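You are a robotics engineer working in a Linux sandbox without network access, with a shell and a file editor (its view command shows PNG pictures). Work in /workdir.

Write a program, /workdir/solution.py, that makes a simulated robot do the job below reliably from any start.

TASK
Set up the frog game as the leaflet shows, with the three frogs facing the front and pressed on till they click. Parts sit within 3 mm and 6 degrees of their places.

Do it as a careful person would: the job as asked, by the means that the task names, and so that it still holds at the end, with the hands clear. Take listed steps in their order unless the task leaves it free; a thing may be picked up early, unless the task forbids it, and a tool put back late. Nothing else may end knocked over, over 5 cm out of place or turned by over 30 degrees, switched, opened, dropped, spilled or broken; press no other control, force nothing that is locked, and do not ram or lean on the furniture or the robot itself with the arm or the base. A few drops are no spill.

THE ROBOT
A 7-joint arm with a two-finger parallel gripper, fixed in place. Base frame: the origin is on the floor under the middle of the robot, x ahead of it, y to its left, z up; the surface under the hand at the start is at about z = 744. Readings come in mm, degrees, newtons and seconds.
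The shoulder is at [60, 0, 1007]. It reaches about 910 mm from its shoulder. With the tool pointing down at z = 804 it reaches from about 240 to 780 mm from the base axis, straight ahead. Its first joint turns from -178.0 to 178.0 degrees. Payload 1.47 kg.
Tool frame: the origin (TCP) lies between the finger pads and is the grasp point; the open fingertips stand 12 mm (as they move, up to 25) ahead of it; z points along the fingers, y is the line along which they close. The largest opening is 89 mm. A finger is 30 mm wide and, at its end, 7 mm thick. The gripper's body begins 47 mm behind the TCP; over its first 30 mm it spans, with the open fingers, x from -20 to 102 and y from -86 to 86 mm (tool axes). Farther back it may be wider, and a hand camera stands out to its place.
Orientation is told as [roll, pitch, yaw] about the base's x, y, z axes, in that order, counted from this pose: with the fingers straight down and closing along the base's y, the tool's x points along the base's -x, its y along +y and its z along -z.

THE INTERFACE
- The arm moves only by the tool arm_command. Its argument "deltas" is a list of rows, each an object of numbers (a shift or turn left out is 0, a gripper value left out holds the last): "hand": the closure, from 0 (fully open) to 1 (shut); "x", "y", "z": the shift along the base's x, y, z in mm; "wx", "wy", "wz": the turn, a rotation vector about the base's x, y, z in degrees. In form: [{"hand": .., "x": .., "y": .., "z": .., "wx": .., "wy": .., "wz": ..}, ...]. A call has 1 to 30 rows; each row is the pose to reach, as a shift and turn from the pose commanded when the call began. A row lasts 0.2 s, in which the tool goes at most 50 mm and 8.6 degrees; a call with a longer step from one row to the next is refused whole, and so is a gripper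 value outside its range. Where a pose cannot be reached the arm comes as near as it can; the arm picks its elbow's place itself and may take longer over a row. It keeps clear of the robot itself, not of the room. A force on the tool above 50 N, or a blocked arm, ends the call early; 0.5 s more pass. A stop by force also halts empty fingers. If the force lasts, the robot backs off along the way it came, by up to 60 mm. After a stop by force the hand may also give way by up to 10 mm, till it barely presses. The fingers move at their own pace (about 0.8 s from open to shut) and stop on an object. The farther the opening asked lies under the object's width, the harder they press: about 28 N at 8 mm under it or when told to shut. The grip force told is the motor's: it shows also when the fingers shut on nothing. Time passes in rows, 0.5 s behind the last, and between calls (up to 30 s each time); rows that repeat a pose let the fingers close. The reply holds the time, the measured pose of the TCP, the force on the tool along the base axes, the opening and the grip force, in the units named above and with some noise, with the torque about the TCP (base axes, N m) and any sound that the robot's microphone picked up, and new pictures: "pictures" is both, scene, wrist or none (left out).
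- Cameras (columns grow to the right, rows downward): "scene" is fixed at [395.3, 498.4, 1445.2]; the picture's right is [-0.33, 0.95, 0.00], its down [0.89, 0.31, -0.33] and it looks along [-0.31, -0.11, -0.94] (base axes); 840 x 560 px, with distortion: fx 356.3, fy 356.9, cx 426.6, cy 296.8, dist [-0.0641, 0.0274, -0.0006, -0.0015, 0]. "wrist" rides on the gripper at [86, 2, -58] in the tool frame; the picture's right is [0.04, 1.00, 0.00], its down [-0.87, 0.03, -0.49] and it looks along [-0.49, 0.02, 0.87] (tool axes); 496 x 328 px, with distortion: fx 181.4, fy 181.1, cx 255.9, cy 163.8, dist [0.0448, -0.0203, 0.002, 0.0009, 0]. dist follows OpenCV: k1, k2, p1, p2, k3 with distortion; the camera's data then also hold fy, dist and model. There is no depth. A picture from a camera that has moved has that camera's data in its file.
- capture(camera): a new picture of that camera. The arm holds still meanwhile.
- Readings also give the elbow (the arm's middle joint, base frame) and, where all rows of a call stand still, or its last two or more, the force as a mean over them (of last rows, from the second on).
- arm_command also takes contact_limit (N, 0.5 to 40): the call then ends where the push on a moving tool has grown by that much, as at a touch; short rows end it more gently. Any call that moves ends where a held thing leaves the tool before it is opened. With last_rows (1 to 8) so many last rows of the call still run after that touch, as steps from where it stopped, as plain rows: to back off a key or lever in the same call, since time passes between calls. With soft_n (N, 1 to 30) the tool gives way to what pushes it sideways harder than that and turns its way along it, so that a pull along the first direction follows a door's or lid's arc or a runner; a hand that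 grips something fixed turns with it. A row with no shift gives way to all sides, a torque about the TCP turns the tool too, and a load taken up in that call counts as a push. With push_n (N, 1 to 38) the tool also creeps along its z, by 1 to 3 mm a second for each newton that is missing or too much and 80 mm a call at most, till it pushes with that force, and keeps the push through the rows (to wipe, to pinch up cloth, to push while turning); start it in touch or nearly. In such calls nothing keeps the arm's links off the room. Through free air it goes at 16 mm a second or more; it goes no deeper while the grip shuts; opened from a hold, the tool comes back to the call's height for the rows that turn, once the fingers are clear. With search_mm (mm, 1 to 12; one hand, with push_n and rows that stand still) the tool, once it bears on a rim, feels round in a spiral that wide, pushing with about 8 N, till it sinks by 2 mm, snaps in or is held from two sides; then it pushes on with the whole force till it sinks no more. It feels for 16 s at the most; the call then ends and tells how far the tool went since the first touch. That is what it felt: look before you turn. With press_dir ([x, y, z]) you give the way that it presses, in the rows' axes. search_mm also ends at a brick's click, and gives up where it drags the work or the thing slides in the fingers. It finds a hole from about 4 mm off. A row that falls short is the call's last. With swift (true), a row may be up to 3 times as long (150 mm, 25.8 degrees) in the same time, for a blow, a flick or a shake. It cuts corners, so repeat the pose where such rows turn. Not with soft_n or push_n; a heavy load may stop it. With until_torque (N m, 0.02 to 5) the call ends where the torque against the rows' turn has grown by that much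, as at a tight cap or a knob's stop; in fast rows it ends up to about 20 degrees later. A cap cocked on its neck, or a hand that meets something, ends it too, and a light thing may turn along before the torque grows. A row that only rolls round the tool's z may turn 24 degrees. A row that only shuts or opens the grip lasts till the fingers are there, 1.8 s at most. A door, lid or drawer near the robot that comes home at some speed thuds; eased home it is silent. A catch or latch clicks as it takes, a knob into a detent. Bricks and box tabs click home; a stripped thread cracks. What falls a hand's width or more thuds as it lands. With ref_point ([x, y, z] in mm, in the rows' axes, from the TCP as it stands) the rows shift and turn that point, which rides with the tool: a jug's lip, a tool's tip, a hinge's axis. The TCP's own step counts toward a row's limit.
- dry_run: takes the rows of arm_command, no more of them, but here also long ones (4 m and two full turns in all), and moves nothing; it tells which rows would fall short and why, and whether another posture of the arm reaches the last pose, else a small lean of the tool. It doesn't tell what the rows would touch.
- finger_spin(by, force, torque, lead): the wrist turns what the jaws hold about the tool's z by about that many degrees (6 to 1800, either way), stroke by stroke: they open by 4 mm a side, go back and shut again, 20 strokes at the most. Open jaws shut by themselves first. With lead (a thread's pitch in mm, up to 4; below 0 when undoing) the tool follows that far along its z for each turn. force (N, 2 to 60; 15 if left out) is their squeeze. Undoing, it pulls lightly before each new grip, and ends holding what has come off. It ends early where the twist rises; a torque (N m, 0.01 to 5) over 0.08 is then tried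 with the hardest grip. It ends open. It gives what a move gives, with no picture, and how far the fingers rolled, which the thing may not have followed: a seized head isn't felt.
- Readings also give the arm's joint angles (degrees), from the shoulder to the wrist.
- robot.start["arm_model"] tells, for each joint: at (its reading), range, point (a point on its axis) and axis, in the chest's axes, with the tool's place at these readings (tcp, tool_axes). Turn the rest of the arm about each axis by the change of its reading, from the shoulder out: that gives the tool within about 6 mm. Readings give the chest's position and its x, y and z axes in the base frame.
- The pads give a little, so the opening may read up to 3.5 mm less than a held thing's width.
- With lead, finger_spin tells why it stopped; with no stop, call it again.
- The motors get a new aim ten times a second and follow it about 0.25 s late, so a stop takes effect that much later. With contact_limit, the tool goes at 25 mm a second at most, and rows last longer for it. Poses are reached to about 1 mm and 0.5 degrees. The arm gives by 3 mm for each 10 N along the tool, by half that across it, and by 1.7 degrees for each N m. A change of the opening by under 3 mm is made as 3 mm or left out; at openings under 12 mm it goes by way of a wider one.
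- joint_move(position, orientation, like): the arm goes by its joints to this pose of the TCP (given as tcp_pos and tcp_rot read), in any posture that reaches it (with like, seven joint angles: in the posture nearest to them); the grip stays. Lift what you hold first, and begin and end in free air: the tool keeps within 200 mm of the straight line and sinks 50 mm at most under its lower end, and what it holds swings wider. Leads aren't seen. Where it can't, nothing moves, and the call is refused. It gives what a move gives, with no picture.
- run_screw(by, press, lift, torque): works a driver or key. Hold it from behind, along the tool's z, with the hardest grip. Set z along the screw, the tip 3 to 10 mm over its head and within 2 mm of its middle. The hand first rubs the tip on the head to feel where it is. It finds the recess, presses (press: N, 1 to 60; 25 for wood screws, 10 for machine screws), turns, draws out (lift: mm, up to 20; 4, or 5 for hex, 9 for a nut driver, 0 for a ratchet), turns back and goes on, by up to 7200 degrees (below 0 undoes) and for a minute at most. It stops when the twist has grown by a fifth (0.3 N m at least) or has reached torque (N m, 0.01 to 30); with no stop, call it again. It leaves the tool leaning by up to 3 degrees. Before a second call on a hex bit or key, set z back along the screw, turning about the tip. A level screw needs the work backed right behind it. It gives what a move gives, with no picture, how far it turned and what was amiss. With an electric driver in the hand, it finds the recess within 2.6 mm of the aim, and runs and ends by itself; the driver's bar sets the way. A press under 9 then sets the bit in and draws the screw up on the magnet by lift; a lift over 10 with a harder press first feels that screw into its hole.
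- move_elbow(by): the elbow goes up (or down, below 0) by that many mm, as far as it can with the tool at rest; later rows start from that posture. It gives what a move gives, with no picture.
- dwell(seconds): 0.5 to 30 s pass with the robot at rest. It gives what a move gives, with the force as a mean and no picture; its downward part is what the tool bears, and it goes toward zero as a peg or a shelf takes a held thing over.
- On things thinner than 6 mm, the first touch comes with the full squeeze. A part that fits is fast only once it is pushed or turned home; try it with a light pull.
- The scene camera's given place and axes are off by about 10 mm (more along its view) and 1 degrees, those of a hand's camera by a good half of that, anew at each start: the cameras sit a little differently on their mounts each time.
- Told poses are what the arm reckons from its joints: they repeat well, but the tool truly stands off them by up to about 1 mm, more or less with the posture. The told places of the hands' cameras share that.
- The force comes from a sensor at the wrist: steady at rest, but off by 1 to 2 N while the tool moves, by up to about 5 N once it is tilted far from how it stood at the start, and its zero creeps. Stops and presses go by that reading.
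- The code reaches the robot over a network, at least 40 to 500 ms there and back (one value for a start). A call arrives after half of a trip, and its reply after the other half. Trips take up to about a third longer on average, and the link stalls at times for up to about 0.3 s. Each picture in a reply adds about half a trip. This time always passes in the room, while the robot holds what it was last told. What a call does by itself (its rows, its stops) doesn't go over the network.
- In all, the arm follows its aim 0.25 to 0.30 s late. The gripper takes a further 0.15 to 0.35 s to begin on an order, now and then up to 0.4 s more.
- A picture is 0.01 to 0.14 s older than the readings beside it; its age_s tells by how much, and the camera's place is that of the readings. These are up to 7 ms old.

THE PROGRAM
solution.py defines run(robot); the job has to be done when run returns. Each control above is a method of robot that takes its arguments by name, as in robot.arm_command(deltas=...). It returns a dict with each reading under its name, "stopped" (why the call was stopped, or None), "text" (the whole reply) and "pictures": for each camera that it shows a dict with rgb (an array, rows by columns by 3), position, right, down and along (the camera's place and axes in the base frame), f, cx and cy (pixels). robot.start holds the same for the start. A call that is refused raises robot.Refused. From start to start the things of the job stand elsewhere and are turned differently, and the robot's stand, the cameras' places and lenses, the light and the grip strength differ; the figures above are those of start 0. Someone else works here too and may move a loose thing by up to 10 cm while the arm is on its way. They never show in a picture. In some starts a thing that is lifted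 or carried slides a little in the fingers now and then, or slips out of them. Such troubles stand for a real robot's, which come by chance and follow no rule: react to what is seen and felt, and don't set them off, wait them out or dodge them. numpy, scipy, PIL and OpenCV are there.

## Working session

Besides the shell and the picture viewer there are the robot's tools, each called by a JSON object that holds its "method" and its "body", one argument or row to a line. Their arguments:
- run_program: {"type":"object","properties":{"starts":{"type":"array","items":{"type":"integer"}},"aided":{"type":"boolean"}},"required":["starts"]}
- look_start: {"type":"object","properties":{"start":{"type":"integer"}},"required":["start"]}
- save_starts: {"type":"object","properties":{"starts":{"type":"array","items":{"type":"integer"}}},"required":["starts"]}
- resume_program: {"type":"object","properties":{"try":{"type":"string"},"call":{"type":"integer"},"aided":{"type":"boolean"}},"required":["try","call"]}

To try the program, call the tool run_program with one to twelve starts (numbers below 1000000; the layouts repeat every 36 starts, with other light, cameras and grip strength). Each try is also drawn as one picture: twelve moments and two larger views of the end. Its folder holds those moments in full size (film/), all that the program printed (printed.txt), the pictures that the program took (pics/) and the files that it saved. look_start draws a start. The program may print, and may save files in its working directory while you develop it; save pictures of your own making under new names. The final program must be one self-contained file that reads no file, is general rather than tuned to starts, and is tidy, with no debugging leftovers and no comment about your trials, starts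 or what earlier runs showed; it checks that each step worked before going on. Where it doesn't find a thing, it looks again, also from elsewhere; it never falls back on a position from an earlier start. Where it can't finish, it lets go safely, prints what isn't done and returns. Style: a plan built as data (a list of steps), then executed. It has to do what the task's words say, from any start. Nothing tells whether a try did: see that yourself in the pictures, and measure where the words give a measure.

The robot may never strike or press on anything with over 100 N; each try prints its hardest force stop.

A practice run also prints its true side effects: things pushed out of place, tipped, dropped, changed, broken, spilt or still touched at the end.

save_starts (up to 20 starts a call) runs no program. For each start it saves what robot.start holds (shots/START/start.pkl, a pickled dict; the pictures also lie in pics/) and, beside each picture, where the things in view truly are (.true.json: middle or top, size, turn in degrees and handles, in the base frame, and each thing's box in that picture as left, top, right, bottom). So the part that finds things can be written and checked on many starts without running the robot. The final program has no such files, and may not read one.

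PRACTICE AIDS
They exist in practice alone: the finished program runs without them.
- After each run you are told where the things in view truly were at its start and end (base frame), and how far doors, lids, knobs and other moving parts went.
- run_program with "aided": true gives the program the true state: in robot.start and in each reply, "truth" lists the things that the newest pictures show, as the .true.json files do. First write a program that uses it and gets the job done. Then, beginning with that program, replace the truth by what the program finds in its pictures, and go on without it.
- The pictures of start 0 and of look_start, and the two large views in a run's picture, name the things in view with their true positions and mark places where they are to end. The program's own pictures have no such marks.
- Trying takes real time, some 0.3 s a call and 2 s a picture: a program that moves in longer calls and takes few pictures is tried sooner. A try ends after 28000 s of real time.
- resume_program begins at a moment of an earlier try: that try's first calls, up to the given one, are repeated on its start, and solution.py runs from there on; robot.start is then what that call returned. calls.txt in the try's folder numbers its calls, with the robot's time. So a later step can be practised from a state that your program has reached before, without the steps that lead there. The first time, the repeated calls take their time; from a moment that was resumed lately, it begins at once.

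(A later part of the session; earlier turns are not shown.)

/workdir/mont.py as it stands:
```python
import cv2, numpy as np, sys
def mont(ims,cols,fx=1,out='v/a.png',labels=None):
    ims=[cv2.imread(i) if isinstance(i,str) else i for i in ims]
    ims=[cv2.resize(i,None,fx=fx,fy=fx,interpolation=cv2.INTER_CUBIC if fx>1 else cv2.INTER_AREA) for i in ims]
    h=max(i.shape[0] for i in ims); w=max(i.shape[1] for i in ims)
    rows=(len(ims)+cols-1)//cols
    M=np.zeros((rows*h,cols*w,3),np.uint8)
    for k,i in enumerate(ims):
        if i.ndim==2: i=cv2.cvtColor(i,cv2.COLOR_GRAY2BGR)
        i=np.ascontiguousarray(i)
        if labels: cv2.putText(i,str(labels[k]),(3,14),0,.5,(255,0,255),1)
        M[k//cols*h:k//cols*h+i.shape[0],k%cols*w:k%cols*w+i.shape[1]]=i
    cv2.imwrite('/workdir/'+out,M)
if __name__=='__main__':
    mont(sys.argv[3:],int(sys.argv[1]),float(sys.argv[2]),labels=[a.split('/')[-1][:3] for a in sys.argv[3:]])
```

```bash
cd /workdir && cat src/40_vision.py
```

```text
# ---------------------------------------------------------------- pictures

CELL = 4  # the step of maps of the ground


def sample(image, pixels):
    pixels = np.float32(pixels)
    return cv2.remap(image, pixels[..., 0], pixels[..., 1], cv2.INTER_LINEAR, borderMode=cv2.BORDER_REPLICATE)


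def grown(mask, by):
    return cv2.dilate(np.uint8(mask), np.ones((2 * by + 1,) * 2))


class Palette:
    """Tells colours apart by their hue: red and blue against green, as logarithms, which is the same in light and shade."""

    def __init__(self, white, table, wood):
        self.white = white
        table, wood = (np.median(self.hue(pixels), axis=0) for pixels in (table, wood))
        ranges = {"table": (0.85 * table, 1.5 * table), "wood": (0.85 * wood, 1.3 * wood), "pale": ((-0.07, 0.15), (0.1, -0.18)),
                  "gold": ((0.03, -0.4), (0, -2.5), (0.6, -2.5)), "red": ((0.65, -0.05), (2.5, 1), (2.5, -2.5), (0.7, -0.35)),
                  "green": (table - (0.17, 0.3), (-2.5, -1.1), (-2, -2.5)), "blue": ((-0.15, 0.4), (-2.5, 2.5), (-0.5, 2.5))}
        charts = {colour: cv2.fillPoly(np.ones((500, 500), np.uint8), [np.int32(self.place(np.array(hues)))], 0) for colour, hues in ranges.items()}
        self.distances = {colour: cv2.distanceTransform(chart, cv2.DIST_L2, 5) for colour, chart in charts.items()}

    def hue(self, rgb):
        logs = np.log((rgb + 8) / (self.white + 8))
        return logs[..., ::2] - logs[..., 1:2]

    @staticmethod
    def place(hues):
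        return 250 + 100 * hues

    def rate(self, rgb, colour, rivals):
        """How much more like the colour than like its rivals each pixel is, from -1 to 1; dark ones tell nothing."""
        smooth = cv2.GaussianBlur(rgb, (0, 0), 0.6)
        lead = np.min([self.distances[rival] for rival in rivals if rival != colour], axis=0) - self.distances[colour]
        rating = sample(np.clip(lead / 8, -1, 1), self.place(self.hue(smooth)))
        if colour == "pale":
            rating = np.minimum(rating, np.maximum(smooth[..., 1] / 30 - 2.5, 0))
        return rating * np.clip(smooth.max(-1) / 20 - 1, 0, 1)


class View:
    """A picture of the hand camera, and where it was taken from."""

    def __init__(self, picture, tool, gap, mount=np.eye(4)):
        self.picture, self.tool = picture, tool
        self.rgb = np.float32(picture["rgb"])
        axes = np.transpose([picture["right"], picture["down"], picture["along"]])
        self.told = pose(picture["position"], Rotation.from_matrix(axes).as_matrix())
        self.camera = self.told @ mount
        self.hand = solids(tool, hand_blocks(gap)[:11])
        self.evidence = {}

    @property
    def eye(self):
        return self.camera[:3, 3]

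    def project(self, points, camera=None):
        local = apply(inverse(self.camera if camera is None else camera), points)
        x, y = (local[..., i] / np.maximum(local[..., 2], 0.01) for i in (0, 1))
        lens, (k1, k2, p1, p2, _) = self.picture, self.picture["dist"]
        square = x * x + y * y
        near, square = square < 5, np.minimum(square, 3)
        gain = 1 + k1 * square + k2 * square ** 2 + 2 * (p1 * y + p2 * x) * near
        return np.stack([lens["f"] * (x * gain + p2 * square) + lens["cx"], lens["fy"] * (y * gain + p1 * square) + lens["cy"]], -1)

    def rays(self):
        """The directions in which every other pixel of every other row looks."""
        lens = self.picture
        pixels = np.stack(np.meshgrid(*(np.arange(0.5, size, 2) for size in self.rgb.shape[1::-1])), -1)
        matrix = np.array([[lens["f"], 0, lens["cx"]], [0, lens["fy"], lens["cy"]], [0, 0, 1]])
        flat = cv2.undistortPoints(pixels.reshape(-1, 1, 2), matrix, np.array(lens["dist"], float)).reshape(pixels.shape)
        rays = flat @ self.camera[:3, :2].T + self.camera[:3, 2]
        return rays / np.linalg.norm(rays, axis=-1, keepdims=True)

    def enlarged(self, mask):
        return cv2.resize(np.uint8(mask), self.rgb.shape[1::-1], interpolation=cv2.INTER_NEAREST)

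    def shows(self, points, obstacles=None):
        """Which of the points are in the picture and not behind the hand or an obstacle."""
        pixels = self.project(points)
        seen = ((pixels > 3) & (pixels < np.array(self.rgb.shape[1::-1]) - 4)).all(-1)
        seen[seen] = ~hidden(self.eye, points[seen], self.hand if obstacles is None else joined([self.hand, obstacles]))
        return seen


def outline(view, thing, obstacles=None, step=2.0):
    """Visible points on a thing's outline, in its own frame, with their outward normals in the picture."""
    shape, corners = thing.shape, view.project(apply(thing.pose, thing.shape.points)).clip(-3000, 3000)
    firsts = np.cumsum([0] + [len(piece) for piece in shape.pieces])
    hulls = [a + cv2.convexHull(np.float32(corners[a:b]), returnPoints=False)[:, 0] for a, b in zip(firsts, firsts[1:])]
    tails, heads = np.concatenate(hulls), np.concatenate([np.roll(hull, -1) for hull in hulls])
    owner = np.repeat(range(len(hulls)), [len(hull) for hull in hulls])
    sides = shape.points[heads] - shape.points[tails]
    spacing = step * np.linalg.norm(thing.centre - view.eye) / view.picture["f"]
    run = np.r_[0, np.cumsum(np.linalg.norm(sides, axis=1))]
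    side, share = np.divmod(np.interp(np.arange(0, run[-1], spacing), run, range(len(run))), 1)
    side = side.astype(int)
    points = shape.points[tails[side]] + sides[side] * share[:, None]
    pixels = view.project(apply(thing.pose, points))
    normals = (view.project(apply(thing.pose, points + 1e-3 * sides[side])) - pixels)[:, ::-1] * (1, -1)
    normals /= np.linalg.norm(normals, axis=1, keepdims=True) + 1e-12
    keep = view.shows(apply(thing.pose, points), obstacles)
    if shape.name != "base":
        out = (corners[heads] - corners[tails])[:, ::-1] * (1, -1)
        out /= np.linalg.norm(out, axis=1, keepdims=True) + 1e-12
        for offset, margin in ((0, -0.1), (1.5, 0.3)):
            beyond = (pixels + offset * normals) @ out.T - (corners[tails] * out).sum(1)
            beyond[owner[side][:, None] == owner] = 1
            keep &= np.maximum.reduceat(beyond, np.searchsorted(owner, range(len(hulls))), axis=1).min(1) > margin
    return points[keep], normals[keep]


def profiles(image, pixels, normals, along):
    lines = pixels[:, None] + normals[:, None] * along[:, None]
    return sum(sample(image, lines + normals[:, None, ::-1] * (k, -k)) for k in (-1, 0, 1)) / 3


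def edges(rgb, pixels, normals, reach):
    """How far out along each normal the sharpest change of colour lies, and whether there is one."""
    along = np.arange(-reach - 1.5, reach + 1.51, 0.5)
    line = profiles(rgb, pixels, normals, along)
    change = np.linalg.norm(line[:, :-4] + line[:, 1:-3] - line[:, 3:-1] - line[:, 4:], axis=2) / 2
    a, b, c, along = change[:, :-2], change[:, 1:-1], change[:, 2:], along[3:-3]
    best = (np.where((b >= a) & (b > c), b, 0) * np.exp(-0.5 * (along / reach) ** 2)).argmax(1)
    a, b, c = (column[np.arange(len(best)), best] for column in (a, b, c))
    return along[best] + 0.25 * np.clip((a - c) / np.minimum(a - 2 * b + c, -1e-9), -1, 1), (b >= a) & (b > c) & (b > 12)


def borders(evidence, pixels, normals, reach):
    """How far out along each normal a colour ends, and whether anything is known there."""
    along = np.arange(-reach, reach + 0.1, 0.5)
    line = profiles(evidence, pixels, normals, along)
    return along[(np.cumsum(line, axis=1) - 0.2 * np.abs(along)).argmax(1)] + 0.25, np.abs(line).mean(1) > 0.4


@dataclass
class Match:
    """Points of an outline, and the edges in a picture that they belong on."""
    view: View
    points: np.ndarray
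    pixels: np.ndarray
    normals: np.ndarray
    tried: int

    def misses(self, where, camera=None):
        return ((self.view.project(apply(where, self.points), camera) - self.pixels) * self.normals).sum(1)


def match(view, thing, reach, obstacles=None, evidence=None):
    points, normals = outline(view, thing, obstacles, max(1.5, reach / 3))
    pixels = view.project(apply(thing.pose, points))
    if not len(points):
        return Match(view, points, pixels, normals, 0)
    offsets, found = edges(view.rgb, pixels, normals, reach) if evidence is None else borders(evidence, pixels, normals, reach)
    return Match(view, points[found], (pixels + normals * offsets[:, None])[found], normals[found], len(points))


def silhouette(view, thing):
    mask = np.zeros(view.rgb.shape[:2], np.uint8)
    corners = np.int32(16 * view.project(apply(thing.pose, thing.shape.points)).clip(-1500, 1500))
    for piece in np.split(corners, np.cumsum([len(p) for p in thing.shape.pieces])[:-1]):
        cv2.fillConvexPoly(mask, cv2.convexHull(piece), 1, shift=4)
    return mask


def unexplained(view, colour, things):
    """The evidence for a colour, leaving out the known things that have it."""
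    masks = [silhouette(view, thing) for thing in things if thing.shape.colour == colour or (colour == "gold" and "holder" in thing.shape.name)]
    return view.evidence[colour] * (1 - grown(np.any(masks, axis=0), 2)) if masks else view.evidence[colour]


# How firmly a fit holds on to a guess: along x, y and z, and about them.
RESTING = (0.1, 0.1, 4, 3, 3, 0.1)
UPRIGHT = (0.05, 0.05, 30, 50, 50, 0.05)
SLOTTED = (2, 2, 10, 6, 15, 3)


class Sighting:
    """What the best few pictures show of one thing near a place, less what other things hide or account for."""

    def __init__(self, shape, place, views, others, most=4):
        self.obstacles = joined([other.solids for other in others])
        ball = ellipsoid(place, np.array([0.7, 0.7, 0.15]) * shape.radius, corners=30)
        worth = np.array([view.shows(ball, self.obstacles).mean() ** 2 / np.linalg.norm(view.eye - place) for view in views])
        bearings = np.array([unit(view.eye - place) for view in views])
        self.evidence = {}
        while len(self.evidence) < most and worth.max() > 0:
            view = views[worth.argmax()]
            worth *= np.linalg.norm(bearings - bearings[worth.argmax()], axis=1).clip(0, 0.6)
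            rays, distance = view.rays(), np.linalg.norm(place - view.eye)
            points = view.eye + rays * np.minimum(distance, (place - view.eye)[2] / np.minimum(rays[..., 2:], -1e-6))
            covered = np.linalg.norm(view.eye + rays * distance - place, axis=-1) < 2 * shape.radius
            covered[covered] = hidden(view.eye, points[covered], joined([view.hand, self.obstacles]))
            self.evidence[view] = unexplained(view, shape.colour, others) * (1 - grown(view.enlarged(covered), 1))

    def support(self, thing):
        """How much of its colour the thing's silhouettes hold, and how well they set it off from the surroundings."""
        sums = np.array([0, 1e-6, 0, 1e-6])
        for view, evidence in self.evidence.items():
            mask, pixel = silhouette(view, thing), np.linalg.norm(view.eye - thing.centre) / view.picture["f"]
            inside, around = evidence[mask > 0], evidence[grown(mask, 4) > grown(mask, 1)]
            sums += np.array([inside.sum(), np.abs(inside).sum(), around.clip(0).sum(), np.abs(around).sum()]) * pixel ** 2
        return sums[0], sums[0] / sums[1] - sums[2] / sums[3]

    def fit(self, thing, rough=True, stiffness=RESTING, leeway=3):
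        """Moves the thing onto its outlines. Also returns the share of them that lies on edges."""
        if not self.evidence:
            return thing, 0
        size = max(thing.shape.radius * view.picture["f"] / np.linalg.norm(view.eye - thing.centre) for view in self.evidence)
        passes = [(round(np.clip(share * size, 3, 40)), True) for share in (0.35, 0.25, 0.15, 0.08)] * rough
        middle, state = pose(thing.centre, thing.pose[:3, :3]), np.zeros(6)

        def moved(v):
            return nudged(middle, state + v) @ pose(-thing.shape.centre)

        for reach, by_colour in passes + [(reach, False) for reach in (*range(leeway, 1, -1), 2)]:
            matches = [match(view, Thing(thing.shape, moved(0)), reach, self.obstacles, evidence if by_colour else None)
                       for view, evidence in self.evidence.items()]
            step, left = least_squares(lambda v: np.concatenate([m.misses(moved(v)) for m in matches]), 6, reach / 1.3,
                                       lambda v: np.r_[(state + v) * stiffness * (reach if by_colour else 1), v / 3], 4)
            state = state + step
        return Thing(thing.shape, moved(0)), (np.abs(left) < 0.8 + size / 150).sum() / max(20, sum(m.tried for m in matches))

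    def identify(self, guesses, **options):
        """Fits the most promising guesses. Returns the best one with its rating, from 0 to 1."""
        guesses = sorted(guesses, key=lambda guess: -self.support(guess)[0])
        fits = []
        while guesses and len(fits) < 8:
            fits.append(self.fit(guesses[0], **options))
            guesses = [guess for guess in guesses if apart(guess.pose, guesses[0].pose)[1] > 20]
        areas, fills = np.array([self.support(thing) for thing, _ in fits]).clip(0).T
        agreements = np.array([agreement for _, agreement in fits])
        best = (areas * agreements).argmax()
        return fits[best][0], fills[best] * agreements[best]


def ground_grid(middle, reach):
    cells = np.arange(-reach, reach, CELL)
    return middle + np.stack(np.meshgrid(cells, cells, [0]), -1)[:, :, 0]


def best_placement(grid, maps, patterns, yaws):
    """Where on a ground grid some patterns of polygons stand out best, each in its own map: the likeness and the pose."""
    half = int(np.linalg.norm(np.vstack(patterns[0]), axis=1).max() / CELL) + 8
    maps = np.pad(np.float32(np.dstack(maps)), ((half, half), (half, half), (0, 0)))
    placements = []
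    for yaw in yaws:
        layers = np.zeros((len(patterns), 2 * half + 1, 2 * half + 1), np.float32)
        for layer, polygons in zip(layers, patterns):
            cv2.fillPoly(layer, [np.int32(16 * (half + p @ turn(Z, -yaw)[:, :2] / CELL)) for p in polygons], 1, shift=4)
        template = np.dstack([cv2.GaussianBlur(layer, (0, 0), 1) - cv2.GaussianBlur(layer, (0, 0), 5) for layer in layers])
        _, likeness, _, at = cv2.minMaxLoc(cv2.matchTemplate(maps, template, cv2.TM_CCORR) / (template ** 2).sum())
        placements.append((likeness, pose(grid[at[1], at[0]], turn(Z, yaw))))
    return max(placements, key=lambda pair: pair[0])


def find_base(view, height):
    """The pose in which the base's warm top and dark holes match a picture best."""
    grid = ground_grid(view.eye + view.camera[:3, 2] * (height - view.eye[2]) / view.camera[2, 2], 420)
    logs, seen = np.log(sample(cv2.GaussianBlur(view.rgb, (0, 0), 0.7), view.project(grid)) + 10), view.shows(grid)
    warm = np.clip((logs[..., 0] - logs[..., 1]) * 4, -1, 1)
    dark = np.minimum(cv2.morphologyEx(logs[..., 0], cv2.MORPH_BLACKHAT, np.ones((11, 11))), 1) * (cv2.blur(warm, (11, 11)) > 0)
    return best_placement(grid, [warm * seen, 15 * dark * seen], [[0.95 * BASE.pieces[0]], [0.95 * hole for hole in HOLES]], range(0, 360, 5))[1]


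def calibrate(views, base, scale, mount):
    """Fits the base's pose and scale and the camera's mount to the pictures; also tells how well they agree."""
    state = np.r_[base[:3, 3], heading(base[:3, 0]), 100 * scale, mount[:3, 3], rotvec(mount[:3, :3])]

    def misses(v):
        where = pose(state[:3] + v[:3], turn(Z, state[3] + v[3]) * (1 + v[4] / state[4]))
        return np.concatenate([m.misses(where, m.view.told @ twist(state[5:] + v[5:])) for m in matches])

    for reach in (14, 12, 9, 7, 5, 3, 2, 2):
        thing = Thing(BASE.scaled(state[4] / 100), pose(state[:3], turn(Z, state[3])))
        for view in views:
            view.camera = view.told @ twist(state[5:])
        matches = [match(view, thing, reach) for view in views]
        step, left = least_squares(misses, 11, reach / 1.5, lambda v: np.r_[
            v / 10, (state[4] + v[4] - 96) / 2, (state[5:] + v[5:]) * (0.3, 0.3, 0.3, 2, 2, 2)], 5)
        state = state + step
    agreement = (np.abs(left) < 0.7).sum() / max(1, sum(m.tried for m in matches))
    return pose(state[:3], turn(Z, state[3])), state[4] / 100, twist(state[5:]), agreement
```

```bash
cd /workdir && cat src/50_scene.py; cat dev/lib.py dev/t_plan.py dev/t_v.py
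```

```text
# ---------------------------------------------------------------- what is on the table

class Scene:
    """The table, the base and the things found so far."""

    def __init__(self, base, scale, views):
        self.scale = scale
        self.base = Thing(BASE.scaled(scale), base)
        self.things = [self.base]
        self.table = base[2, 3] - DECK * scale
        self.grid = ground_grid(np.r_[base[:2, 3], self.table], 760)

        def pixels_at(points):
            points = apply(base, points * scale)
            return np.vstack([sample(view.rgb, view.project(points)[None])[0, view.shows(points, self.base.solids)] for view in views])

        pixels = np.vstack([view.rgb[::3, ::3].reshape(-1, 3) for view in views])
        pixels = pixels[pixels.max(1) < 250]
        white = np.median(pixels[pixels.min(1) >= np.percentile(pixels.min(1), 97)], axis=0)
        self.palette = Palette(white, pixels_at(patch((-210, 210, 40), (-140, 180, 30), -DECK)), pixels_at(patch((-130, 130, 20), (0, 90, 8), 0)))
        bare = cv2.morphologyEx(np.uint8(self.footprints(views) < 0), cv2.MORPH_OPEN, np.ones((7, 7)))
        self.top = cv2.fillConvexPoly(np.zeros_like(bare), cv2.convexHull(cv2.findNonZero(bare)), 1)
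        self.inset = cv2.distanceTransform(self.top, cv2.DIST_L2, 5) * CELL
        for view in views:
            self.study(view)

    def footprints(self, views):
        """A map of the table's plane: -1 where some picture shows it bare, 1 where none does, 0 where none shows it."""
        seen = np.array([view.shows(self.grid, self.obstacles()) for view in views])
        bare = np.array([sample(self.palette.rate(view.rgb, "table", self.palette.distances), view.project(self.grid)) > 0.9 for view in views])
        return seen.any(0) - 2.0 * (seen & bare).any(0)

    def on_map(self, chart, points):
        return sample(chart, (points[..., :2] - self.grid[0, 0, :2]) / CELL)

    def study(self, view):
        """Rates a picture's pixels for the parts' colours; pale ones only count against the table."""
        rays = view.rays()
        wood, trimmings = (silhouette(view, Thing(shape.scaled(self.scale), self.base.pose)) for shape in (BODY, TRIMMINGS))
        colours = set(self.palette.distances)
        for colour in colours - {"table", "wood"}:
            on_base, off_base = (self.palette.rate(view.rgb, colour, rivals) for rivals in (colours, colours - {"wood"}))
            view.evidence[colour] = np.where(grown(wood, 2), on_base, off_base)
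        for colour in ("gold", "pale"):
            view.evidence[colour] *= 1 - grown(trimmings, 1)
        view.evidence["pale"] *= view.enlarged(self.on_map(self.top, view.eye + rays * (self.table - view.eye[2]) / np.minimum(rays[..., 2:], -0.01)))

    def others(self, *things):
        return [thing for thing in self.things if thing not in things]

    def obstacles(self, *apart_from):
        return joined([thing.solids for thing in self.others(*apart_from)])

    def ground(self, points):
        """The height of the table or the base under each point."""
        local = apply(inverse(self.base.pose), points)[..., :2]
        return self.table + DECK * self.scale * (np.abs(local) < self.base.shape.blocks[0, 1, :2]).all(-1)

    def find_leaflet(self, views):
        """The leaflet stands behind the base and faces the robot."""
        footprints = self.footprints(views)
        pale = np.max([sample(view.evidence["pale"], view.project(self.grid)) * view.shows(self.grid) for view in views], axis=0)
        paper = np.where(footprints > 0, cv2.blur(pale * (footprints > 0), (21, 21)), footprints)
        _, foot = best_placement(self.grid, [paper], [[rect(0, 0, 420, 46)]], heading(self.base.centre) + np.arange(-150, -30, 3))
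        shapes = [LEAFLET.scaled(k) for k in np.arange(0.95, 1.16, 0.02)]
        sighting = Sighting(LEAFLET, foot[:3, 3] + 30 * Z, views, self.things, 6)
        fits = [sighting.fit(Thing(shape, foot @ next(shape.resting())), stiffness=UPRIGHT) for shape in shapes]
        return max(fits, key=lambda fit: sighting.support(fit[0])[1] + fit[1])[0]

    def find_holder(self, shape, contents, views):
        """Finds a holder by its footprint; what stands in its slots tells which way it is turned."""
        _, foot = best_placement(self.grid, [self.footprints(views) * self.top], [[rect(0, 0, *2 * shape.blocks[0, 1, :2])]], range(0, 180, 3))
        sighting = Sighting(shape, apply(foot, shape.centre), views, self.things, 6)
        fits = [sighting.fit(Thing(shape, foot @ pose(rot=turn(Z, yaw))), False, UPRIGHT, 6) for yaw in (0, 90)]
        return max(fits, key=lambda fit: 2 * fit[1] + max(sighting.fit(Thing(contents, slot), False, SLOTTED)[1] for slot in fit[0].slots))

    def spots(self, shape, views, height):
        """Places, at a height over the ground, where the pictures agree on the shape's colour."""
        points = self.grid.copy()
        points[..., 2] = self.ground(points) + height
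        evidence = [sample(unexplained(view, shape.colour, self.things), view.project(points)) for view in views]
        likely = (np.max(evidence, axis=0) > 0.5) & (self.inset > 8)
        evidence = np.array([e[likely] * view.shows(points[likely], self.obstacles()) for e, view in zip(evidence, views)])
        likely[likely] = evidence.sum(0) > 0.3 + 0.35 * np.abs(evidence).sum(0)
        count, labels, stats, _ = cv2.connectedComponentsWithStats(cv2.morphologyEx(np.uint8(likely), cv2.MORPH_CLOSE, np.ones((3, 3))))
        areas = stats[:, cv2.CC_STAT_AREA] * CELL ** 2
        spots = []
        for label in sorted(range(1, count), key=lambda i: abs(np.log(areas[i] / shape.radius ** 2 / 1.8))):
            if areas[label] > 6 * shape.radius:
                blurred = cv2.GaussianBlur(np.float32(labels == label), (0, 0), 0.7 * shape.radius / CELL)
                spots.append(points[blurred > 0.95 * blurred.max()].mean(0))
        return spots[:6]

    def hunt(self, shape, views):
        """Finds things of a shape that aren't known yet, with their ratings, the most convincing first."""
        rests = list(shape.resting())[bool(shape.holder):]
        yaws = range(0, 360 if len(rests) > 1 else 360 // len(shape.likenesses), 15)
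        found = []
        for spot in self.spots(shape, views, np.mean([apply(rest, shape.centre)[2] for rest in rests]) + 2):
            foot = np.r_[spot[:2], self.ground(spot)]
            guesses = [Thing(shape, pose(foot, turn(Z, yaw)) @ rest) for rest in rests for yaw in yaws]
            found.append(Sighting(shape, spot, views, self.things).identify(guesses))
        for slot in (slot for thing in self.things if thing.shape.name == shape.holder for slot in thing.slots):
            if all(apart(slot, thing.pose)[0] > 12 for thing in self.things):
                guesses = [Thing(shape, slot @ pose(rot=rot)) for rot in EITHER_WAY]
                found.append(Sighting(shape, guesses[0].centre, views, self.things).identify(guesses, rough=False, stiffness=SLOTTED))
        return sorted(found, key=lambda pair: -pair[1])


import glob,pickle,time,sys
import numpy as np
np.set_printoptions(precision=2,suppress=True,linewidth=190)
from mont import mont
for _f in sorted(glob.glob('/workdir/src/*.py')): exec(compile(open(_f).read(),_f,'exec'))
def logs(only=None):
    for f in sorted(glob.glob('/workdir/runs/01[23]_*/log.pkl')):
        n=int(f.split('start')[1][:3])
        if not only or n in only: yield n,pickle.load(open(f,'rb'))
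def draw(view,things,fx=2,crop=None,obst=None,img=None,col=(255,0,255),at=None):
    im=view.rgb[...,::-1] if img is None else img
    im=cv2.resize(np.uint8(np.clip(im,0,255)),None,fx=fx,fy=fx,interpolation=cv2.INTER_CUBIC)
    if im.ndim==2: im=cv2.cvtColor(im,cv2.COLOR_GRAY2BGR)
    for t in things:
        for u,v in view.project(apply(t.pose,outline(view,t,obst,1.)[0])):
            u,v=int(round((u+.5)*fx-.5)),int(round((v+.5)*fx-.5))
            if 0<=u<im.shape[1] and 0<=v<im.shape[0]: im[v,u]=col
    if crop:
        c=(view.project(things[0].centre if at is None else at).clip(0,np.array(view.rgb.shape[1::-1]))*fx).astype(int); r=int(crop*fx); im=cv2.copyMakeBorder(im,r,r,r,r,0)[c[1]:c[1]+2*r,c[0]:c[0]+2*r]
    return im
def calibrated(only=None):
    C=pickle.load(open('/workdir/dev/cal.pkl','rb'))
    for n,L in logs(only):
        base,s,m=C[n]; vs=[View(l['pic'],l['pose'],l['gap'],m) for l in L['log']]
        for v,l in zip(vs,L['log']): v.tag=l['tag']
        yield n,L,vs,base,s
KEY={'green frog':'green frog','gold frog':'gold frog','paddle wheel':'wheel','arch':'white arch','gold ring':'gold thr','silver ring':'silver thr','back board':'back board','side board':'side board','arch holder':'arch holder','leaflet':'leaflet','board holder':'board holder','base':'game base'}
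def err(thing,truth):
    P=apply(thing.pose,thing.shape.points); c=[t for t in truth if KEY[thing.shape.name] in t['name']]
    if not c: return '?'
    t=min(c,key=lambda t:np.linalg.norm(t['centre'][:2]-thing.centre[:2])); R=turn(Z,t['yaw']); Q=P@R; m=R@(Q.min(0)+Q.max(0))/2
    per=360//len(thing.shape.likenesses); tilt=np.degrees(np.arccos(np.clip(thing.pose[2,2],-1,1)))
    return 'd%.1f y%.0f t%.0f/%d'%(np.linalg.norm(m[:2]-t['centre'][:2]),(heading(thing.pose[:,0])-t['yaw']+per/2)%per-per/2 if tilt<45 and per>20 else 0,tilt,t.get('tilt',0))
from dev.lib import *
import os
if not os.path.exists('dev/scenes.pkl'):
    out={}
    for n,L,vs,base,s in calibrated():
        sc=Scene(base,s,vs); sc.things.append(sc.find_leaflet(vs))
        for H,C in ((BOARD_HOLDER,SIDE_BOARD),(ARCH_HOLDER,ARCH)): sc.things.append(sc.find_holder(H.scaled(s),C.scaled(s),vs)[0])
        for st in sorted(PLAN,key=lambda s:-s.shape.radius): sc.things.append(sc.hunt(st.shape.scaled(s),vs)[0][0])
        out[n]=(sc,{k:v for k,v in L['start'].items() if k!='pictures'})
    pickle.dump(out,open('dev/scenes.pkl','wb'))
for n,(sc,start) in pickle.load(open('dev/scenes.pkl','rb')).items():
    if sys.argv[1:] and str(n) not in sys.argv: continue
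    P=Planner(start); P.scene=sc; P.floor=sc.table; done=[]; t0=time.time(); print(n,end=' ')
    for st in PLAN:
        goal=sc.base.pose@pose(st.place[:3,3]*sc.scale,st.place[:3,:3]); print(''.join(w[0] for w in st.shape.name.split()),end=':')
        for k in range(4):
            th,tr=min([(t,P.transfer(t,goal)) for t in sc.things if t.shape.name==st.shape.name and t not in done],key=lambda p:p[1].cost)
            if np.isinf(tr.cost): print('**FAIL',end=''); th.pose=goal; break
            ln=lambda T:round(np.degrees(np.arccos(min(1,-(T@tr.grip.pose)[2,2]))))
            print('%.1f'%tr.cost+('(%d>%d)'%(ln(tr.source),ln(tr.destination)) if ln(tr.source)+ln(tr.destination)>4 else '')+('n' if tr.grip.gap-tr.grip.width<10 else ''),end='' if tr.final else '+'); th.pose=tr.destination
            if tr.final: break
        done.append(th); print(end=' ')
    print('%.0fs'%(time.time()-t0))
from dev.lib import *
for S in (SMALL_FROG,LARGE_FROG):
  S=S.scaled(.95)
  for r in list(S.resting())[:7]:
    G=grips(S,[(r[2,:3],r[2,3]),(Z,0)])[::4]; print(S.name,r[2,:3],[('xy'[int(abs(g.pose[1,1]))],round(np.degrees(np.arccos(-g.pose[2,2]))),round(1-(g.cost%3-6/14)/2,2).item(),(g.pose[:3,3]+g.pose[:3,2]*fingertip(g.width-2)).round().astype(int).tolist()) for g in G][:7])
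```

```bash
cd /workdir && rm -f dev/scenes.pkl && python3 -m dev.t_v; nproc; time python3 -m dev.t_plan
```

```text
green frog [0. 0. 1.] [('x', 60, 0.44, [0, -15, 14]), ('x', 45, 0.47, [0, -3, 12]), ('x', 30, 0.48, [0, -9, 9]), ('x', 15, 0.6, [0, 0, 6]), ('x', 0, 0.73, [0, 2, 3]), ('x', 15, 0.62, [0, 1, 6]), ('x', 30, 0.47, [0, 2, 9])]
green frog [-1.    0.   -0.02] [('x', 60, 0.39, [3, -1, 18]), ('x', 45, 0.45, [4, -1, 15]), ('x', 31, 0.27, [0, -1, 13])]
green frog [ 1.    0.   -0.02] [('x', 31, 0.27, [0, -1, 13]), ('x', 45, 0.45, [-4, -1, 15]), ('x', 60, 0.39, [-3, -1, 18])]
green frog [-0.   -0.99 -0.16] [('x', 30, 0.47, [0, 2, 9]), ('x', 45, 0.43, [0, 4, 12]), ('x', 60, 0.28, [0, 6, 15])]
green frog [-0.   1.   0.1] [('x', 60, 0.43, [0, -3, 15]), ('x', 45, 0.47, [0, -3, 12]), ('x', 30, 0.47, [0, 1, 9]), ('x', 15, 0.6, [0, 0, 6])]
green frog [-0.   -0.8  -0.61] []
green frog [-0.97  0.08 -0.22] [('x', 60, 0.37, [2, -1, 18])]
gold frog [0. 0. 1.] [('x', 60, 0.44, [0, -15, 15]), ('x', 45, 0.48, [0, 0, 12]), ('x', 30, 0.48, [0, 1, 9]), ('x', 15, 0.61, [0, 2, 6]), ('x', 0, 0.7, [0, 3, 3]), ('x', 15, 0.59, [0, 4, 6]), ('x', 30, 0.47, [0, 5, 9])]
gold frog [-1.    0.   -0.02] [('x', 60, 0.3, [7, -1, 19]), ('x', 45, 0.34, [9, -1, 16]), ('x', 31, 0.38, [5, -1, 14])]
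gold frog [ 1.    0.   -0.02] [('x', 31, 0.38, [-5, -1, 14]), ('x', 45, 0.34, [-9, -1, 16]), ('x', 60, 0.3, [-7, -1, 19])]
gold frog [-0.   -0.99 -0.16] [('x', 30, 0.47, [0, 5, 9]), ('x', 45, 0.42, [0, 9, 12]), ('x', 60, 0.45, [0, 13, 15])]
gold frog [-0.   1.   0.1] [('x', 60, 0.44, [0, -15, 15]), ('x', 45, 0.48, [0, 0, 12]), ('x', 30, 0.48, [0, 1, 9]), ('x', 15, 0.61, [0, 2, 6])]
gold frog [-0.   -0.8  -0.61] [('x', 60, 0.33, [0, 9, 15])]
gold frog [-0.97  0.08 -0.22] [('x', 60, 0.3, [7, -1, 19]), ('x', 45, 0.34, [4, -1, 16])]
2
Still running in the background as job /tmp/bash_jobs.1000/920d087ee324 (pid 3069).
```

```bash
cd /workdir && cat x1.py x_lib.py | head -150; cat tr.py mont.py; ls runs/013_start111 | head; ls runs/013_start111/pics | head -5; head -20 runs/013_start111/calls.txt
```

```text
import pickle
def run(robot):
    arm=Arm(robot); kin=Kinematics(robot.start); log=[]; T=list(robot.start['truth'])
    def shot(tag,az,r,h,tilt,roll=0,at=None):
        R=turn(Z,az+180+roll)@turn(Y,tilt)@DOWN
        c=kin.shoulder*[1,1,0]+turn(Z,az)@[r,0,0]+[0,0,742+h] if at is None else at-R@[-.5,0,.866]*h
        t=pose(c-R@[88,0,-58],R); q,ok=kin.solve([t])
        if not ok[0]: print('noik',tag); return
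        path=list(kin.forward(np.linspace(arm.joints,q[0],int(np.abs(arm.joints-q[0]).max()/20)+2))[0][1:-1])+[t]
        s=arm.follow(path)
        if s: print(tag,s)
        p=robot.capture(camera='wrist')
        for x in p['truth']:
            if not any(o['name']==x['name'] and (o['centre']==x['centre'] or x['name']=='leaflet') for o in T): T.append(x)
        log.append(dict(tag=tag,pic=p['pictures']['wrist'],pose=arm.pose,gap=arm.gap))
    for az in (10,45,80) if arm.pose[1,3]>-300 else (-45,-10,25): shot('high',az,500,400,20)
    B=[t for t in T if 'game base' in t['name']][0]; c=np.array([*B['centre'][:2],808]); az=heading(c-kin.shoulder)
    for roll,tilt,d in [(0,30,260),(65,10,230),(140,30,240),(0,0,220),(-65,40,250),(-140,10,230)]: shot('cal',az,0,d,tilt,roll,c)
    for a in (35,10,-15,-40,-65): shot('in',az+a,490,290,5)
    for a in (-58,-38,-18,5,35): shot('out',az+a,660,300,22)
    pickle.dump(dict(log=log,truth=T,start={k:v for k,v in robot.start.items()}),open('log.pkl','wb'))
import numpy as np, cv2, pickle, os, sys, time
from scipy.spatial.transform import Rotation as Rot
R0=np.diag([-1.,1,-1])
def Rof(rpy): return Rot.from_euler('xyz',rpy,degrees=True).as_matrix()@R0
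def rpy(R): return Rot.from_matrix(R@R0).as_euler('xyz',degrees=True)
def Rz(a): return Rot.from_euler('z',a,degrees=True).as_matrix()
def Rv(v): return Rot.from_rotvec(v,degrees=True).as_matrix()
def unit(v): v=np.array(v,float); return v/np.linalg.norm(v)
class X:
    def __init__(s,robot):
        s.r=robot; s.last=robot.start; s.sync(); s.log=[]
        w=robot.start['pictures'].get('wrist') or robot.capture(camera='wrist')['pictures']['wrist']
        s.cp=s.R.T@(w['position']-s.p); s.cR=s.R.T@np.array([w['right'],w['down'],w['along']]).T
    def sync(s): s.p=np.array(s.last['tcp_pos'],float); s.R=Rof(s.last['tcp_rot'])
    def move(s,p=None,R=None,hand=None,step=45,ast=8,hold=0,**kw):
        p=s.p if p is None else np.array(p,float); R=s.R if R is None else R
        while True:
            d=p-s.p; w=Rot.from_matrix(R@s.R.T).as_rotvec(degrees=True)
            n=max(1,int(np.ceil(max(np.linalg.norm(d)/step,np.linalg.norm(w)/ast))))
            m=min(n,30-hold)
            rows=[dict(zip(('x','y','z','wx','wy','wz'),map(float,np.r_[d,w]*min(i,m)/n))) for i in range(1,m+1+hold)]
            if hand is not None:
                for r in rows: r['hand']=hand
            s.last=s.r.arm_command(deltas=rows,**kw)
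            if s.last['stopped']:
                print('STOP',s.last['stopped']); s.sync(); return s.last
            s.p=s.p+d*m/n; s.R=Rv(w*m/n)@s.R
            if m==n: break
        e=np.array(s.last['tcp_pos'])-s.p
        if np.linalg.norm(e)>3: print('OFF',e,s.last['text'])
        return s.last
    def jm(s,p,R,like=None):
        kw={} if like is None else dict(like=like)
        s.last=s.r.joint_move(position=list(map(float,p)),orientation=list(map(float,rpy(R))),**kw); s.p=np.array(p,float); s.R=R
        return s.last
    def cap(s,tag='',cam='wrist'):
        r=s.r.capture(camera=cam); s.last=r; r=dict(r); r['tag']=tag; s.log.append(r); return r
    def save(s): pickle.dump(s.log,open('log.pkl','wb'))
    def view(s,target,R,dist):
        return np.array(target,float)-R@s.cR[:,2]*dist-R@s.cp
class Kin:
    def __init__(s,start):
        m=start['arm_model']; c=np.array(start['chest position'])
        s.q0=np.radians(m['at']); s.pt=np.array(m['point'])+c; s.ax=np.array([unit(a) for a in m['axis']])
        s.tcp=np.array(m['tcp'])+c; s.R=Rot.from_matrix(np.array(m['tool_axes']).T).as_matrix(); s.lim=np.radians(m['range'])
        s.K=np.array([np.cross(np.eye(3),a) for a in s.ax]); s.K2=s.K@s.K
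    def fk(s,q):
        d=q-s.q0; Rs=np.eye(3)+np.sin(d)[:,None,None]*s.K+(1-np.cos(d))[:,None,None]*s.K2
        R=np.eye(3); t=np.zeros(3); P=[];A=[]
        for i in range(7):
            P.append(R@s.pt[i]+t); A.append(R@s.ax[i])
            t=t+R@(s.pt[i]-Rs[i]@s.pt[i]); R=R@Rs[i]
        return R@s.tcp+t,R@s.R,np.array(P),np.array(A)
    def ik(s,p,R,q=None):
        if q is None:
            w=p-R[:,2]*247; az=np.arctan2(w[1],w[0]-60)
            q=np.array([az,.3,0,1.6,0,1.2,0]); _,R1,_,_=s.fk(q); M=R1.T@R
            q[6]=np.arctan2(M[1,0]-M[0,1],M[0,0]+M[1,1])
        for i in range(60):
            p1,R1,P,A=s.fk(q)
            e=np.r_[(p-p1)/300,Rot.from_matrix(R@R1.T).as_rotvec()]
            if np.linalg.norm(e)<1e-4:
                q[6]=(q[6]+np.pi)%(2*np.pi)-np.pi
                return q if np.all(q>s.lim[:,0]+.05) and np.all(q<s.lim[:,1]-.05) else None
            J=np.vstack([np.cross(A,p1-P).T/300,A.T]); J[:,2]*=.3
            d=J.T@np.linalg.solve(J@J.T+1e-3*np.eye(6),e); d[2]*=.3
            q=q+d*min(1,.4/np.abs(d).max())
        return None
def goto(x,kin,p,R,hand=None):
    q1=kin.ik(np.array(p,float),R)
    if q1 is None: print('no ik',p); return None
    r=x.last if 'joint angles' in x.last else x.lastm
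    q0=np.radians(r['joint angles']); p0=np.array(r['tcp_pos']); Rs=Rof(r['tcp_rot'])
    n=int(max(np.linalg.norm(p-p0)/40,np.degrees(np.abs(q1-q0).sum())/9,1))+1
    path=[(p0+(p-p0)*i/n,kin.fk(q0+(q1-q0)*i/n)[1]) for i in range(1,n)]+[(p,R)]
    out=[];pp,RR=p0,Rs
    for a,b in path:
        w=Rot.from_matrix(b@RR.T).as_rotvec(degrees=True); k=int(np.linalg.norm(w)/7.5)+1
        out+=[(pp+(a-pp)*j/k,Rv(w*j/k)@RR) for j in range(1,k+1)]; pp,RR=a,b
    out+=[out[-1]]
    for i in range(0,len(out),30):
        rows=[dict(zip(('x','y','z','wx','wy','wz'),map(float,np.r_[a-p0,Rot.from_matrix(b@Rs.T).as_rotvec(degrees=True)]))) for a,b in out[i:i+30]]
        if hand is not None:
            for r in rows: r['hand']=hand
        r=x.r.arm_command(deltas=rows); x.last=x.lastm=r; x.sync(); p0,Rs=x.p,x.R
        if r['stopped'] or 'out of reach' in r['text']: print('STOP',p,np.degrees(q1).round(),r['text']); return None
    return r
import json, numpy as np
def truth(s):
    out=[]
    for c in ('scene','wrist'):
        for x in json.load(open(f'/workdir/shots/{s}/pics/000_{c}.true.json'))['things']:
            if not any(o['name']==x['name'] and o['centre']==x['centre'] for o in out): out.append(x)
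    return out
import cv2, numpy as np, sys
def mont(ims,cols,fx=1,out='v/a.png',labels=None):
    ims=[cv2.imread(i) if isinstance(i,str) else i for i in ims]
    ims=[cv2.resize(i,None,fx=fx,fy=fx,interpolation=cv2.INTER_CUBIC if fx>1 else cv2.INTER_AREA) for i in ims]
    h=max(i.shape[0] for i in ims); w=max(i.shape[1] for i in ims)
    rows=(len(ims)+cols-1)//cols
    M=np.zeros((rows*h,cols*w,3),np.uint8)
    for k,i in enumerate(ims):
        if i.ndim==2: i=cv2.cvtColor(i,cv2.COLOR_GRAY2BGR)
        i=np.ascontiguousarray(i)
        if labels: cv2.putText(i,str(labels[k]),(3,14),0,.5,(255,0,255),1)
        M[k//cols*h:k//cols*h+i.shape[0],k%cols*w:k%cols*w+i.shape[1]]=i
    cv2.imwrite('/workdir/'+out,M)
if __name__=='__main__':
    mont(sys.argv[3:],int(sys.argv[1]),float(sys.argv[2]),labels=[a.split('/')[-1][:3] for a in sys.argv[3:]])
calls.txt
film
film.png
log.pkl
pics
printed.txt
solution.py
000_scene.json
000_scene.png
000_wrist.json
000_wrist.png
003_wrist.json
1 5.1 s arm_command
2 5.3 s capture
3 7.8 s arm_command
4 8.1 s capture
5 10.5 s arm_command
6 10.8 s capture
7 13.2 s arm_command
8 13.5 s capture
9 16.9 s arm_command
10 17.1 s capture
11 20.0 s arm_command
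12 20.3 s capture
13 23.7 s arm_command
14 23.9 s capture
15 27.4 s arm_command
16 27.6 s capture
17 33.9 s arm_command
18 34.1 s capture
19 36.4 s arm_command
20 36.7 s capture
```

```bash
cd /workdir && cat /tmp/bash_jobs.1000/920d087ee324/stdout | tail -n +15; top -bn1 | head -12; ls -la dev/scenes.pkl
```

```text
2
top - 13:39:18 up  1:31,  0 users,  load average: 1.00, 1.05, 1.02
Tasks: 83 total, 2 running, 81 sleep, 0 d-sleep, 0 stopped, 0 zombie
%Cpu(s): 51.2 us,  0.0 sy,  0.0 ni, 48.8 id,  0.0 wa,  0.0 hi,  0.0 si,  0.0 st 
MiB Mem :   3984.7 total,   3044.8 free,    858.3 used,    302.2 buff/cache     
MiB Swap:      0.0 total,      0.0 free,      0.0 used.   3126.4 avail Mem 

  PID USER      PR  NI    VIRT    RES    SHR S  %CPU  %MEM     TIME+ COMMAND
 3076 agent     20   0 1036772 611772  52316 R  99.3  15.0  10:46.09 python3.13
    1 root      10 -10   65632  13444   9992 S   0.0   0.3   0:13.24 process_a+
    2 root      20   0       0      0      0 S   0.0   0.0   0:00.00 kthreadd
    3 root      20   0       0      0      0 S   0.0   0.0   0:00.00 pool_work+
    4 root       0 -20       0      0      0 I   0.0   0.0   0:00.00 kworker/R+
-rw-r--r-- 1 agent agent 171372105 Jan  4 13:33 dev/scenes.pkl
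```

```bash
cd /workdir && cat /tmp/bash_jobs.1000/920d087ee324/stdout | tail -n +15; cat /tmp/bash_jobs.1000/920d087ee324/stderr; cat runs/010_start74/solution.py | sed -n '/^def run/,$p' | head -50
```

```text
2
108 gf:18.0+12.1(32>60)+2.7 gf:3.8n gf:17.6+12.8(31>60)+3.8n pw:2.8n a:1.7 a:1.7 gr:2.8 gr:3.1 sr:2.7 sr:7.7(30>30)n bb:1.7 sb:2.5 sb:7.4(30>30)+3.6(15>15) 37s
109 gf:5.4(15>15) gf:5.1+2.9 gf:11.8(31>60)+2.8 pw:3.2n a:1.7 a:1.7 gr:2.8 gr:3.1 sr:2.8 sr:2.8 bb:1.7 sb:3.1 sb:3.8(15>15) 25s
110 gf:3.5 gf:2.8 gf:11.9(31>60)+2.8 pw:8.1(30>30)n a:1.7 a:1.6 gr:2.8 gr:2.8 sr:2.8 sr:2.8 bb:1.7 sb:2.8 sb:3.9(15>15) 20s
111 gf:4.5(15>15) gf:26.3(31>60)+17.3(6>6) gf:19.4+14.5(31>60)+5.5(15>15) pw:3.4n a:1.7 a:1.7 gr:2.7 gr:3.2 sr:2.7 sr:2.9 bb:1.7 sb:3.0 sb:3.6(15>15) 34s
113 gf:17.8+11.9(62>31)+2.8 gf:3.7 gf:13.5(31>60)+3.7 pw:5.0 a:1.8 a:1.8 gr:2.8 gr:4.2n sr:3.2 sr:8.5(45>45)+2.7 bb:1.7 sb:2.8 sb:3.7(15>15) 32s
114 gf:2.5 gf:4.7n gf:**FAIL pw:4.1n a:1.7 a:1.7 gr:2.7 gr:6.6(30>30) sr:2.7 sr:2.8 bb:1.7 sb:4.0(15>15) sb:3.7(15>15) 22s
116 gf:4.6(15>15) gf:17.5+12.4(31>60)+3.4n gf:18.8(14>14)+12.4(31>60)+3.4n pw:5.5 a:1.7 a:1.7 gr:2.7 gr:2.7 sr:4.7(15>15) sr:6.5(30>30) bb:1.7 sb:3.8(15>15) sb:3.6(15>15) 45s
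120 gf:17.7+11.8(61>31)+2.7 gf:13.0(31>60)+3.6n gf:17.7+12.9(31>60)+3.6n pw:4.7 a:1.7 a:1.7 gr:2.7 gr:3.0 sr:4.0 sr:4.7(15>15) bb:1.7 sb:3.0 sb:3.9(15>15) 42s
122 gf:3.5 gf:6.7(30>30) gf:9.6+6.4(30>30) pw:7.4(30>30)n a:1.7 a:1.6 gr:2.7 gr:2.8 sr:2.7 sr:2.9 bb:1.7 sb:3.8(15>15) sb:7.4(30>30)+3.7(15>15) 19s
126 gf:5.3(15>15) gf:17.2(6>6) gf:6.5(30>30) pw:3.1n a:1.7 a:1.6 gr:2.7 gr:2.7 sr:2.9 sr:4.7(15>15) bb:1.7 sb:2.9 sb:3.7(15>15) 14s
129 gf:19.1(14>14)+11.9(61>31)+2.7 gf:3.8n gf:**FAIL pw:2.7n a:1.7 a:1.7 gr:2.7 gr:2.8 sr:2.7 sr:2.7 bb:1.7 sb:3.8(15>15) sb:3.7(15>15) 27s
130 gf:9.4(30>30)n+2.7 gf:4.2n gf:4.3n pw:4.8(15>15)n a:1.7 a:1.7 gr:2.7 gr:7.8(30>30)n sr:2.7 sr:2.8 bb:1.7 sb:3.8(15>15) sb:3.7(15>15) 16s
135 gf:9.1(7>7)+2.7 gf:3.3n gf:12.3(31>60)+3.3n pw:2.6n a:1.7 a:1.6 gr:2.7 gr:2.8 sr:2.7 sr:5.1(15>15) bb:1.7 sb:2.7 sb:3.6(15>15) 21s
138 gf:4.0 gf:3.3 gf:3.4 pw:3.0n a:1.7 a:1.6 gr:3.0 gr:4.7(15>15) sr:2.7 sr:2.8 bb:1.7 sb:3.9(15>15) sb:5.2(30>30) 11s
142 gf:17.7+11.9(61>31)+2.7 gf:17.4+12.2(31>60)+3.3n gf:17.4+12.2(31>60)+3.3n pw:2.7n a:1.7 a:1.6 gr:2.7 gr:2.9 sr:2.8 sr:3.5 bb:1.7 sb:3.8(15>15) sb:3.7(15>15) 51s

real	10m36.844s
user	11m37.135s
sys	0m2.080s
def run(robot):
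    x=X(robot); kin=Kin(pickle.load(open('/workdir/shots/74/start.pkl','rb'))); x.lastm=robot.start
    s=.9274; top=799.18; z0=top-70*s; by=-50.4
    def Bp(u,v,w=0): return np.array([274.66,421.43,top])+Rz(by)@[u*s,v*s,w*s]
    def ahead(g): return 12+np.sqrt(55**2-(35.5-(89-g)/2)**2)-42
    def pr(tag,r):
        x.last=x.lastm=r; x.sync()
        extra=[l for l in r['text'].split('\n') if l.split(':')[0] not in ('t','tcp_pos','tcp_rot','force','ft_torque','finger_gap','gripper_force','joint angles','elbow','chest position','chest axes',"joints allow a turn about the tool's z of")]
        print(tag,r['t'],r['tcp_pos'],r['tcp_rot'],r['force'],r['ft_torque'],r['finger_gap'],r['gripper_force'],[e[:60] for e in extra]); return r
    def cmd(tag,rows,**k): return pr(tag,robot.arm_command(deltas=rows,**k))
    def pic(tag,cam='wrist'):
        r=robot.arm_command(deltas=[{}],pictures=cam); r=dict(r); r['tag']=tag; x.log.append(r); x.save()
    def fine(p,R):
        for i in range(2):
            d=np.r_[p-x.p,Rot.from_matrix(R@x.R.T).as_rotvec(degrees=True)]
            cmd('fine %s'%d.round(2),[dict(zip(('x','y','z','wx','wy','wz'),map(float,d)))]*2)
    def down(d,lim): 
        n=int(d/40)+1
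        return cmd('down',[dict(z=-d*i/n) for i in range(1,n+1)],contact_limit=lim)
    def up(d): pr('up',goto(x,kin,x.p+[0,0,d],x.R))
    def hand(g): return cmd('hand %d'%g,[dict(hand=1-g/89)])
    R=Rz(by-90)@R0
    print('arm_model' in robot.start)
    goto(x,kin,Bp(0,48+2,66)+[0,0,25],R,1-42/89); goto(x,kin,Bp(0,48+2,33)+[0,0,24.5],R); hand(0)
    try: cmd('soft',[{}]*10,push_n=10,soft_n=2)
    except robot.Refused as e: print(e)
    for f in (15,20,25,30,34,38):
        F=x.last['force']
        r=cmd('press %d'%f,[dict(x=F[0]*.6,y=F[1]*.6)]*8,push_n=f)
    pic('p'); hand(50); up(80)
    goto(x,kin,Bp(0,48-15,66)+[0,0,25],R,1); r=robot.arm_command(deltas=[dict(z=-45)],contact_limit=2); x.last=x.lastm=r; x.sync()
    print('tip h',round((x.p[2]-ahead(0)-top)/s,1),r['force'])
```

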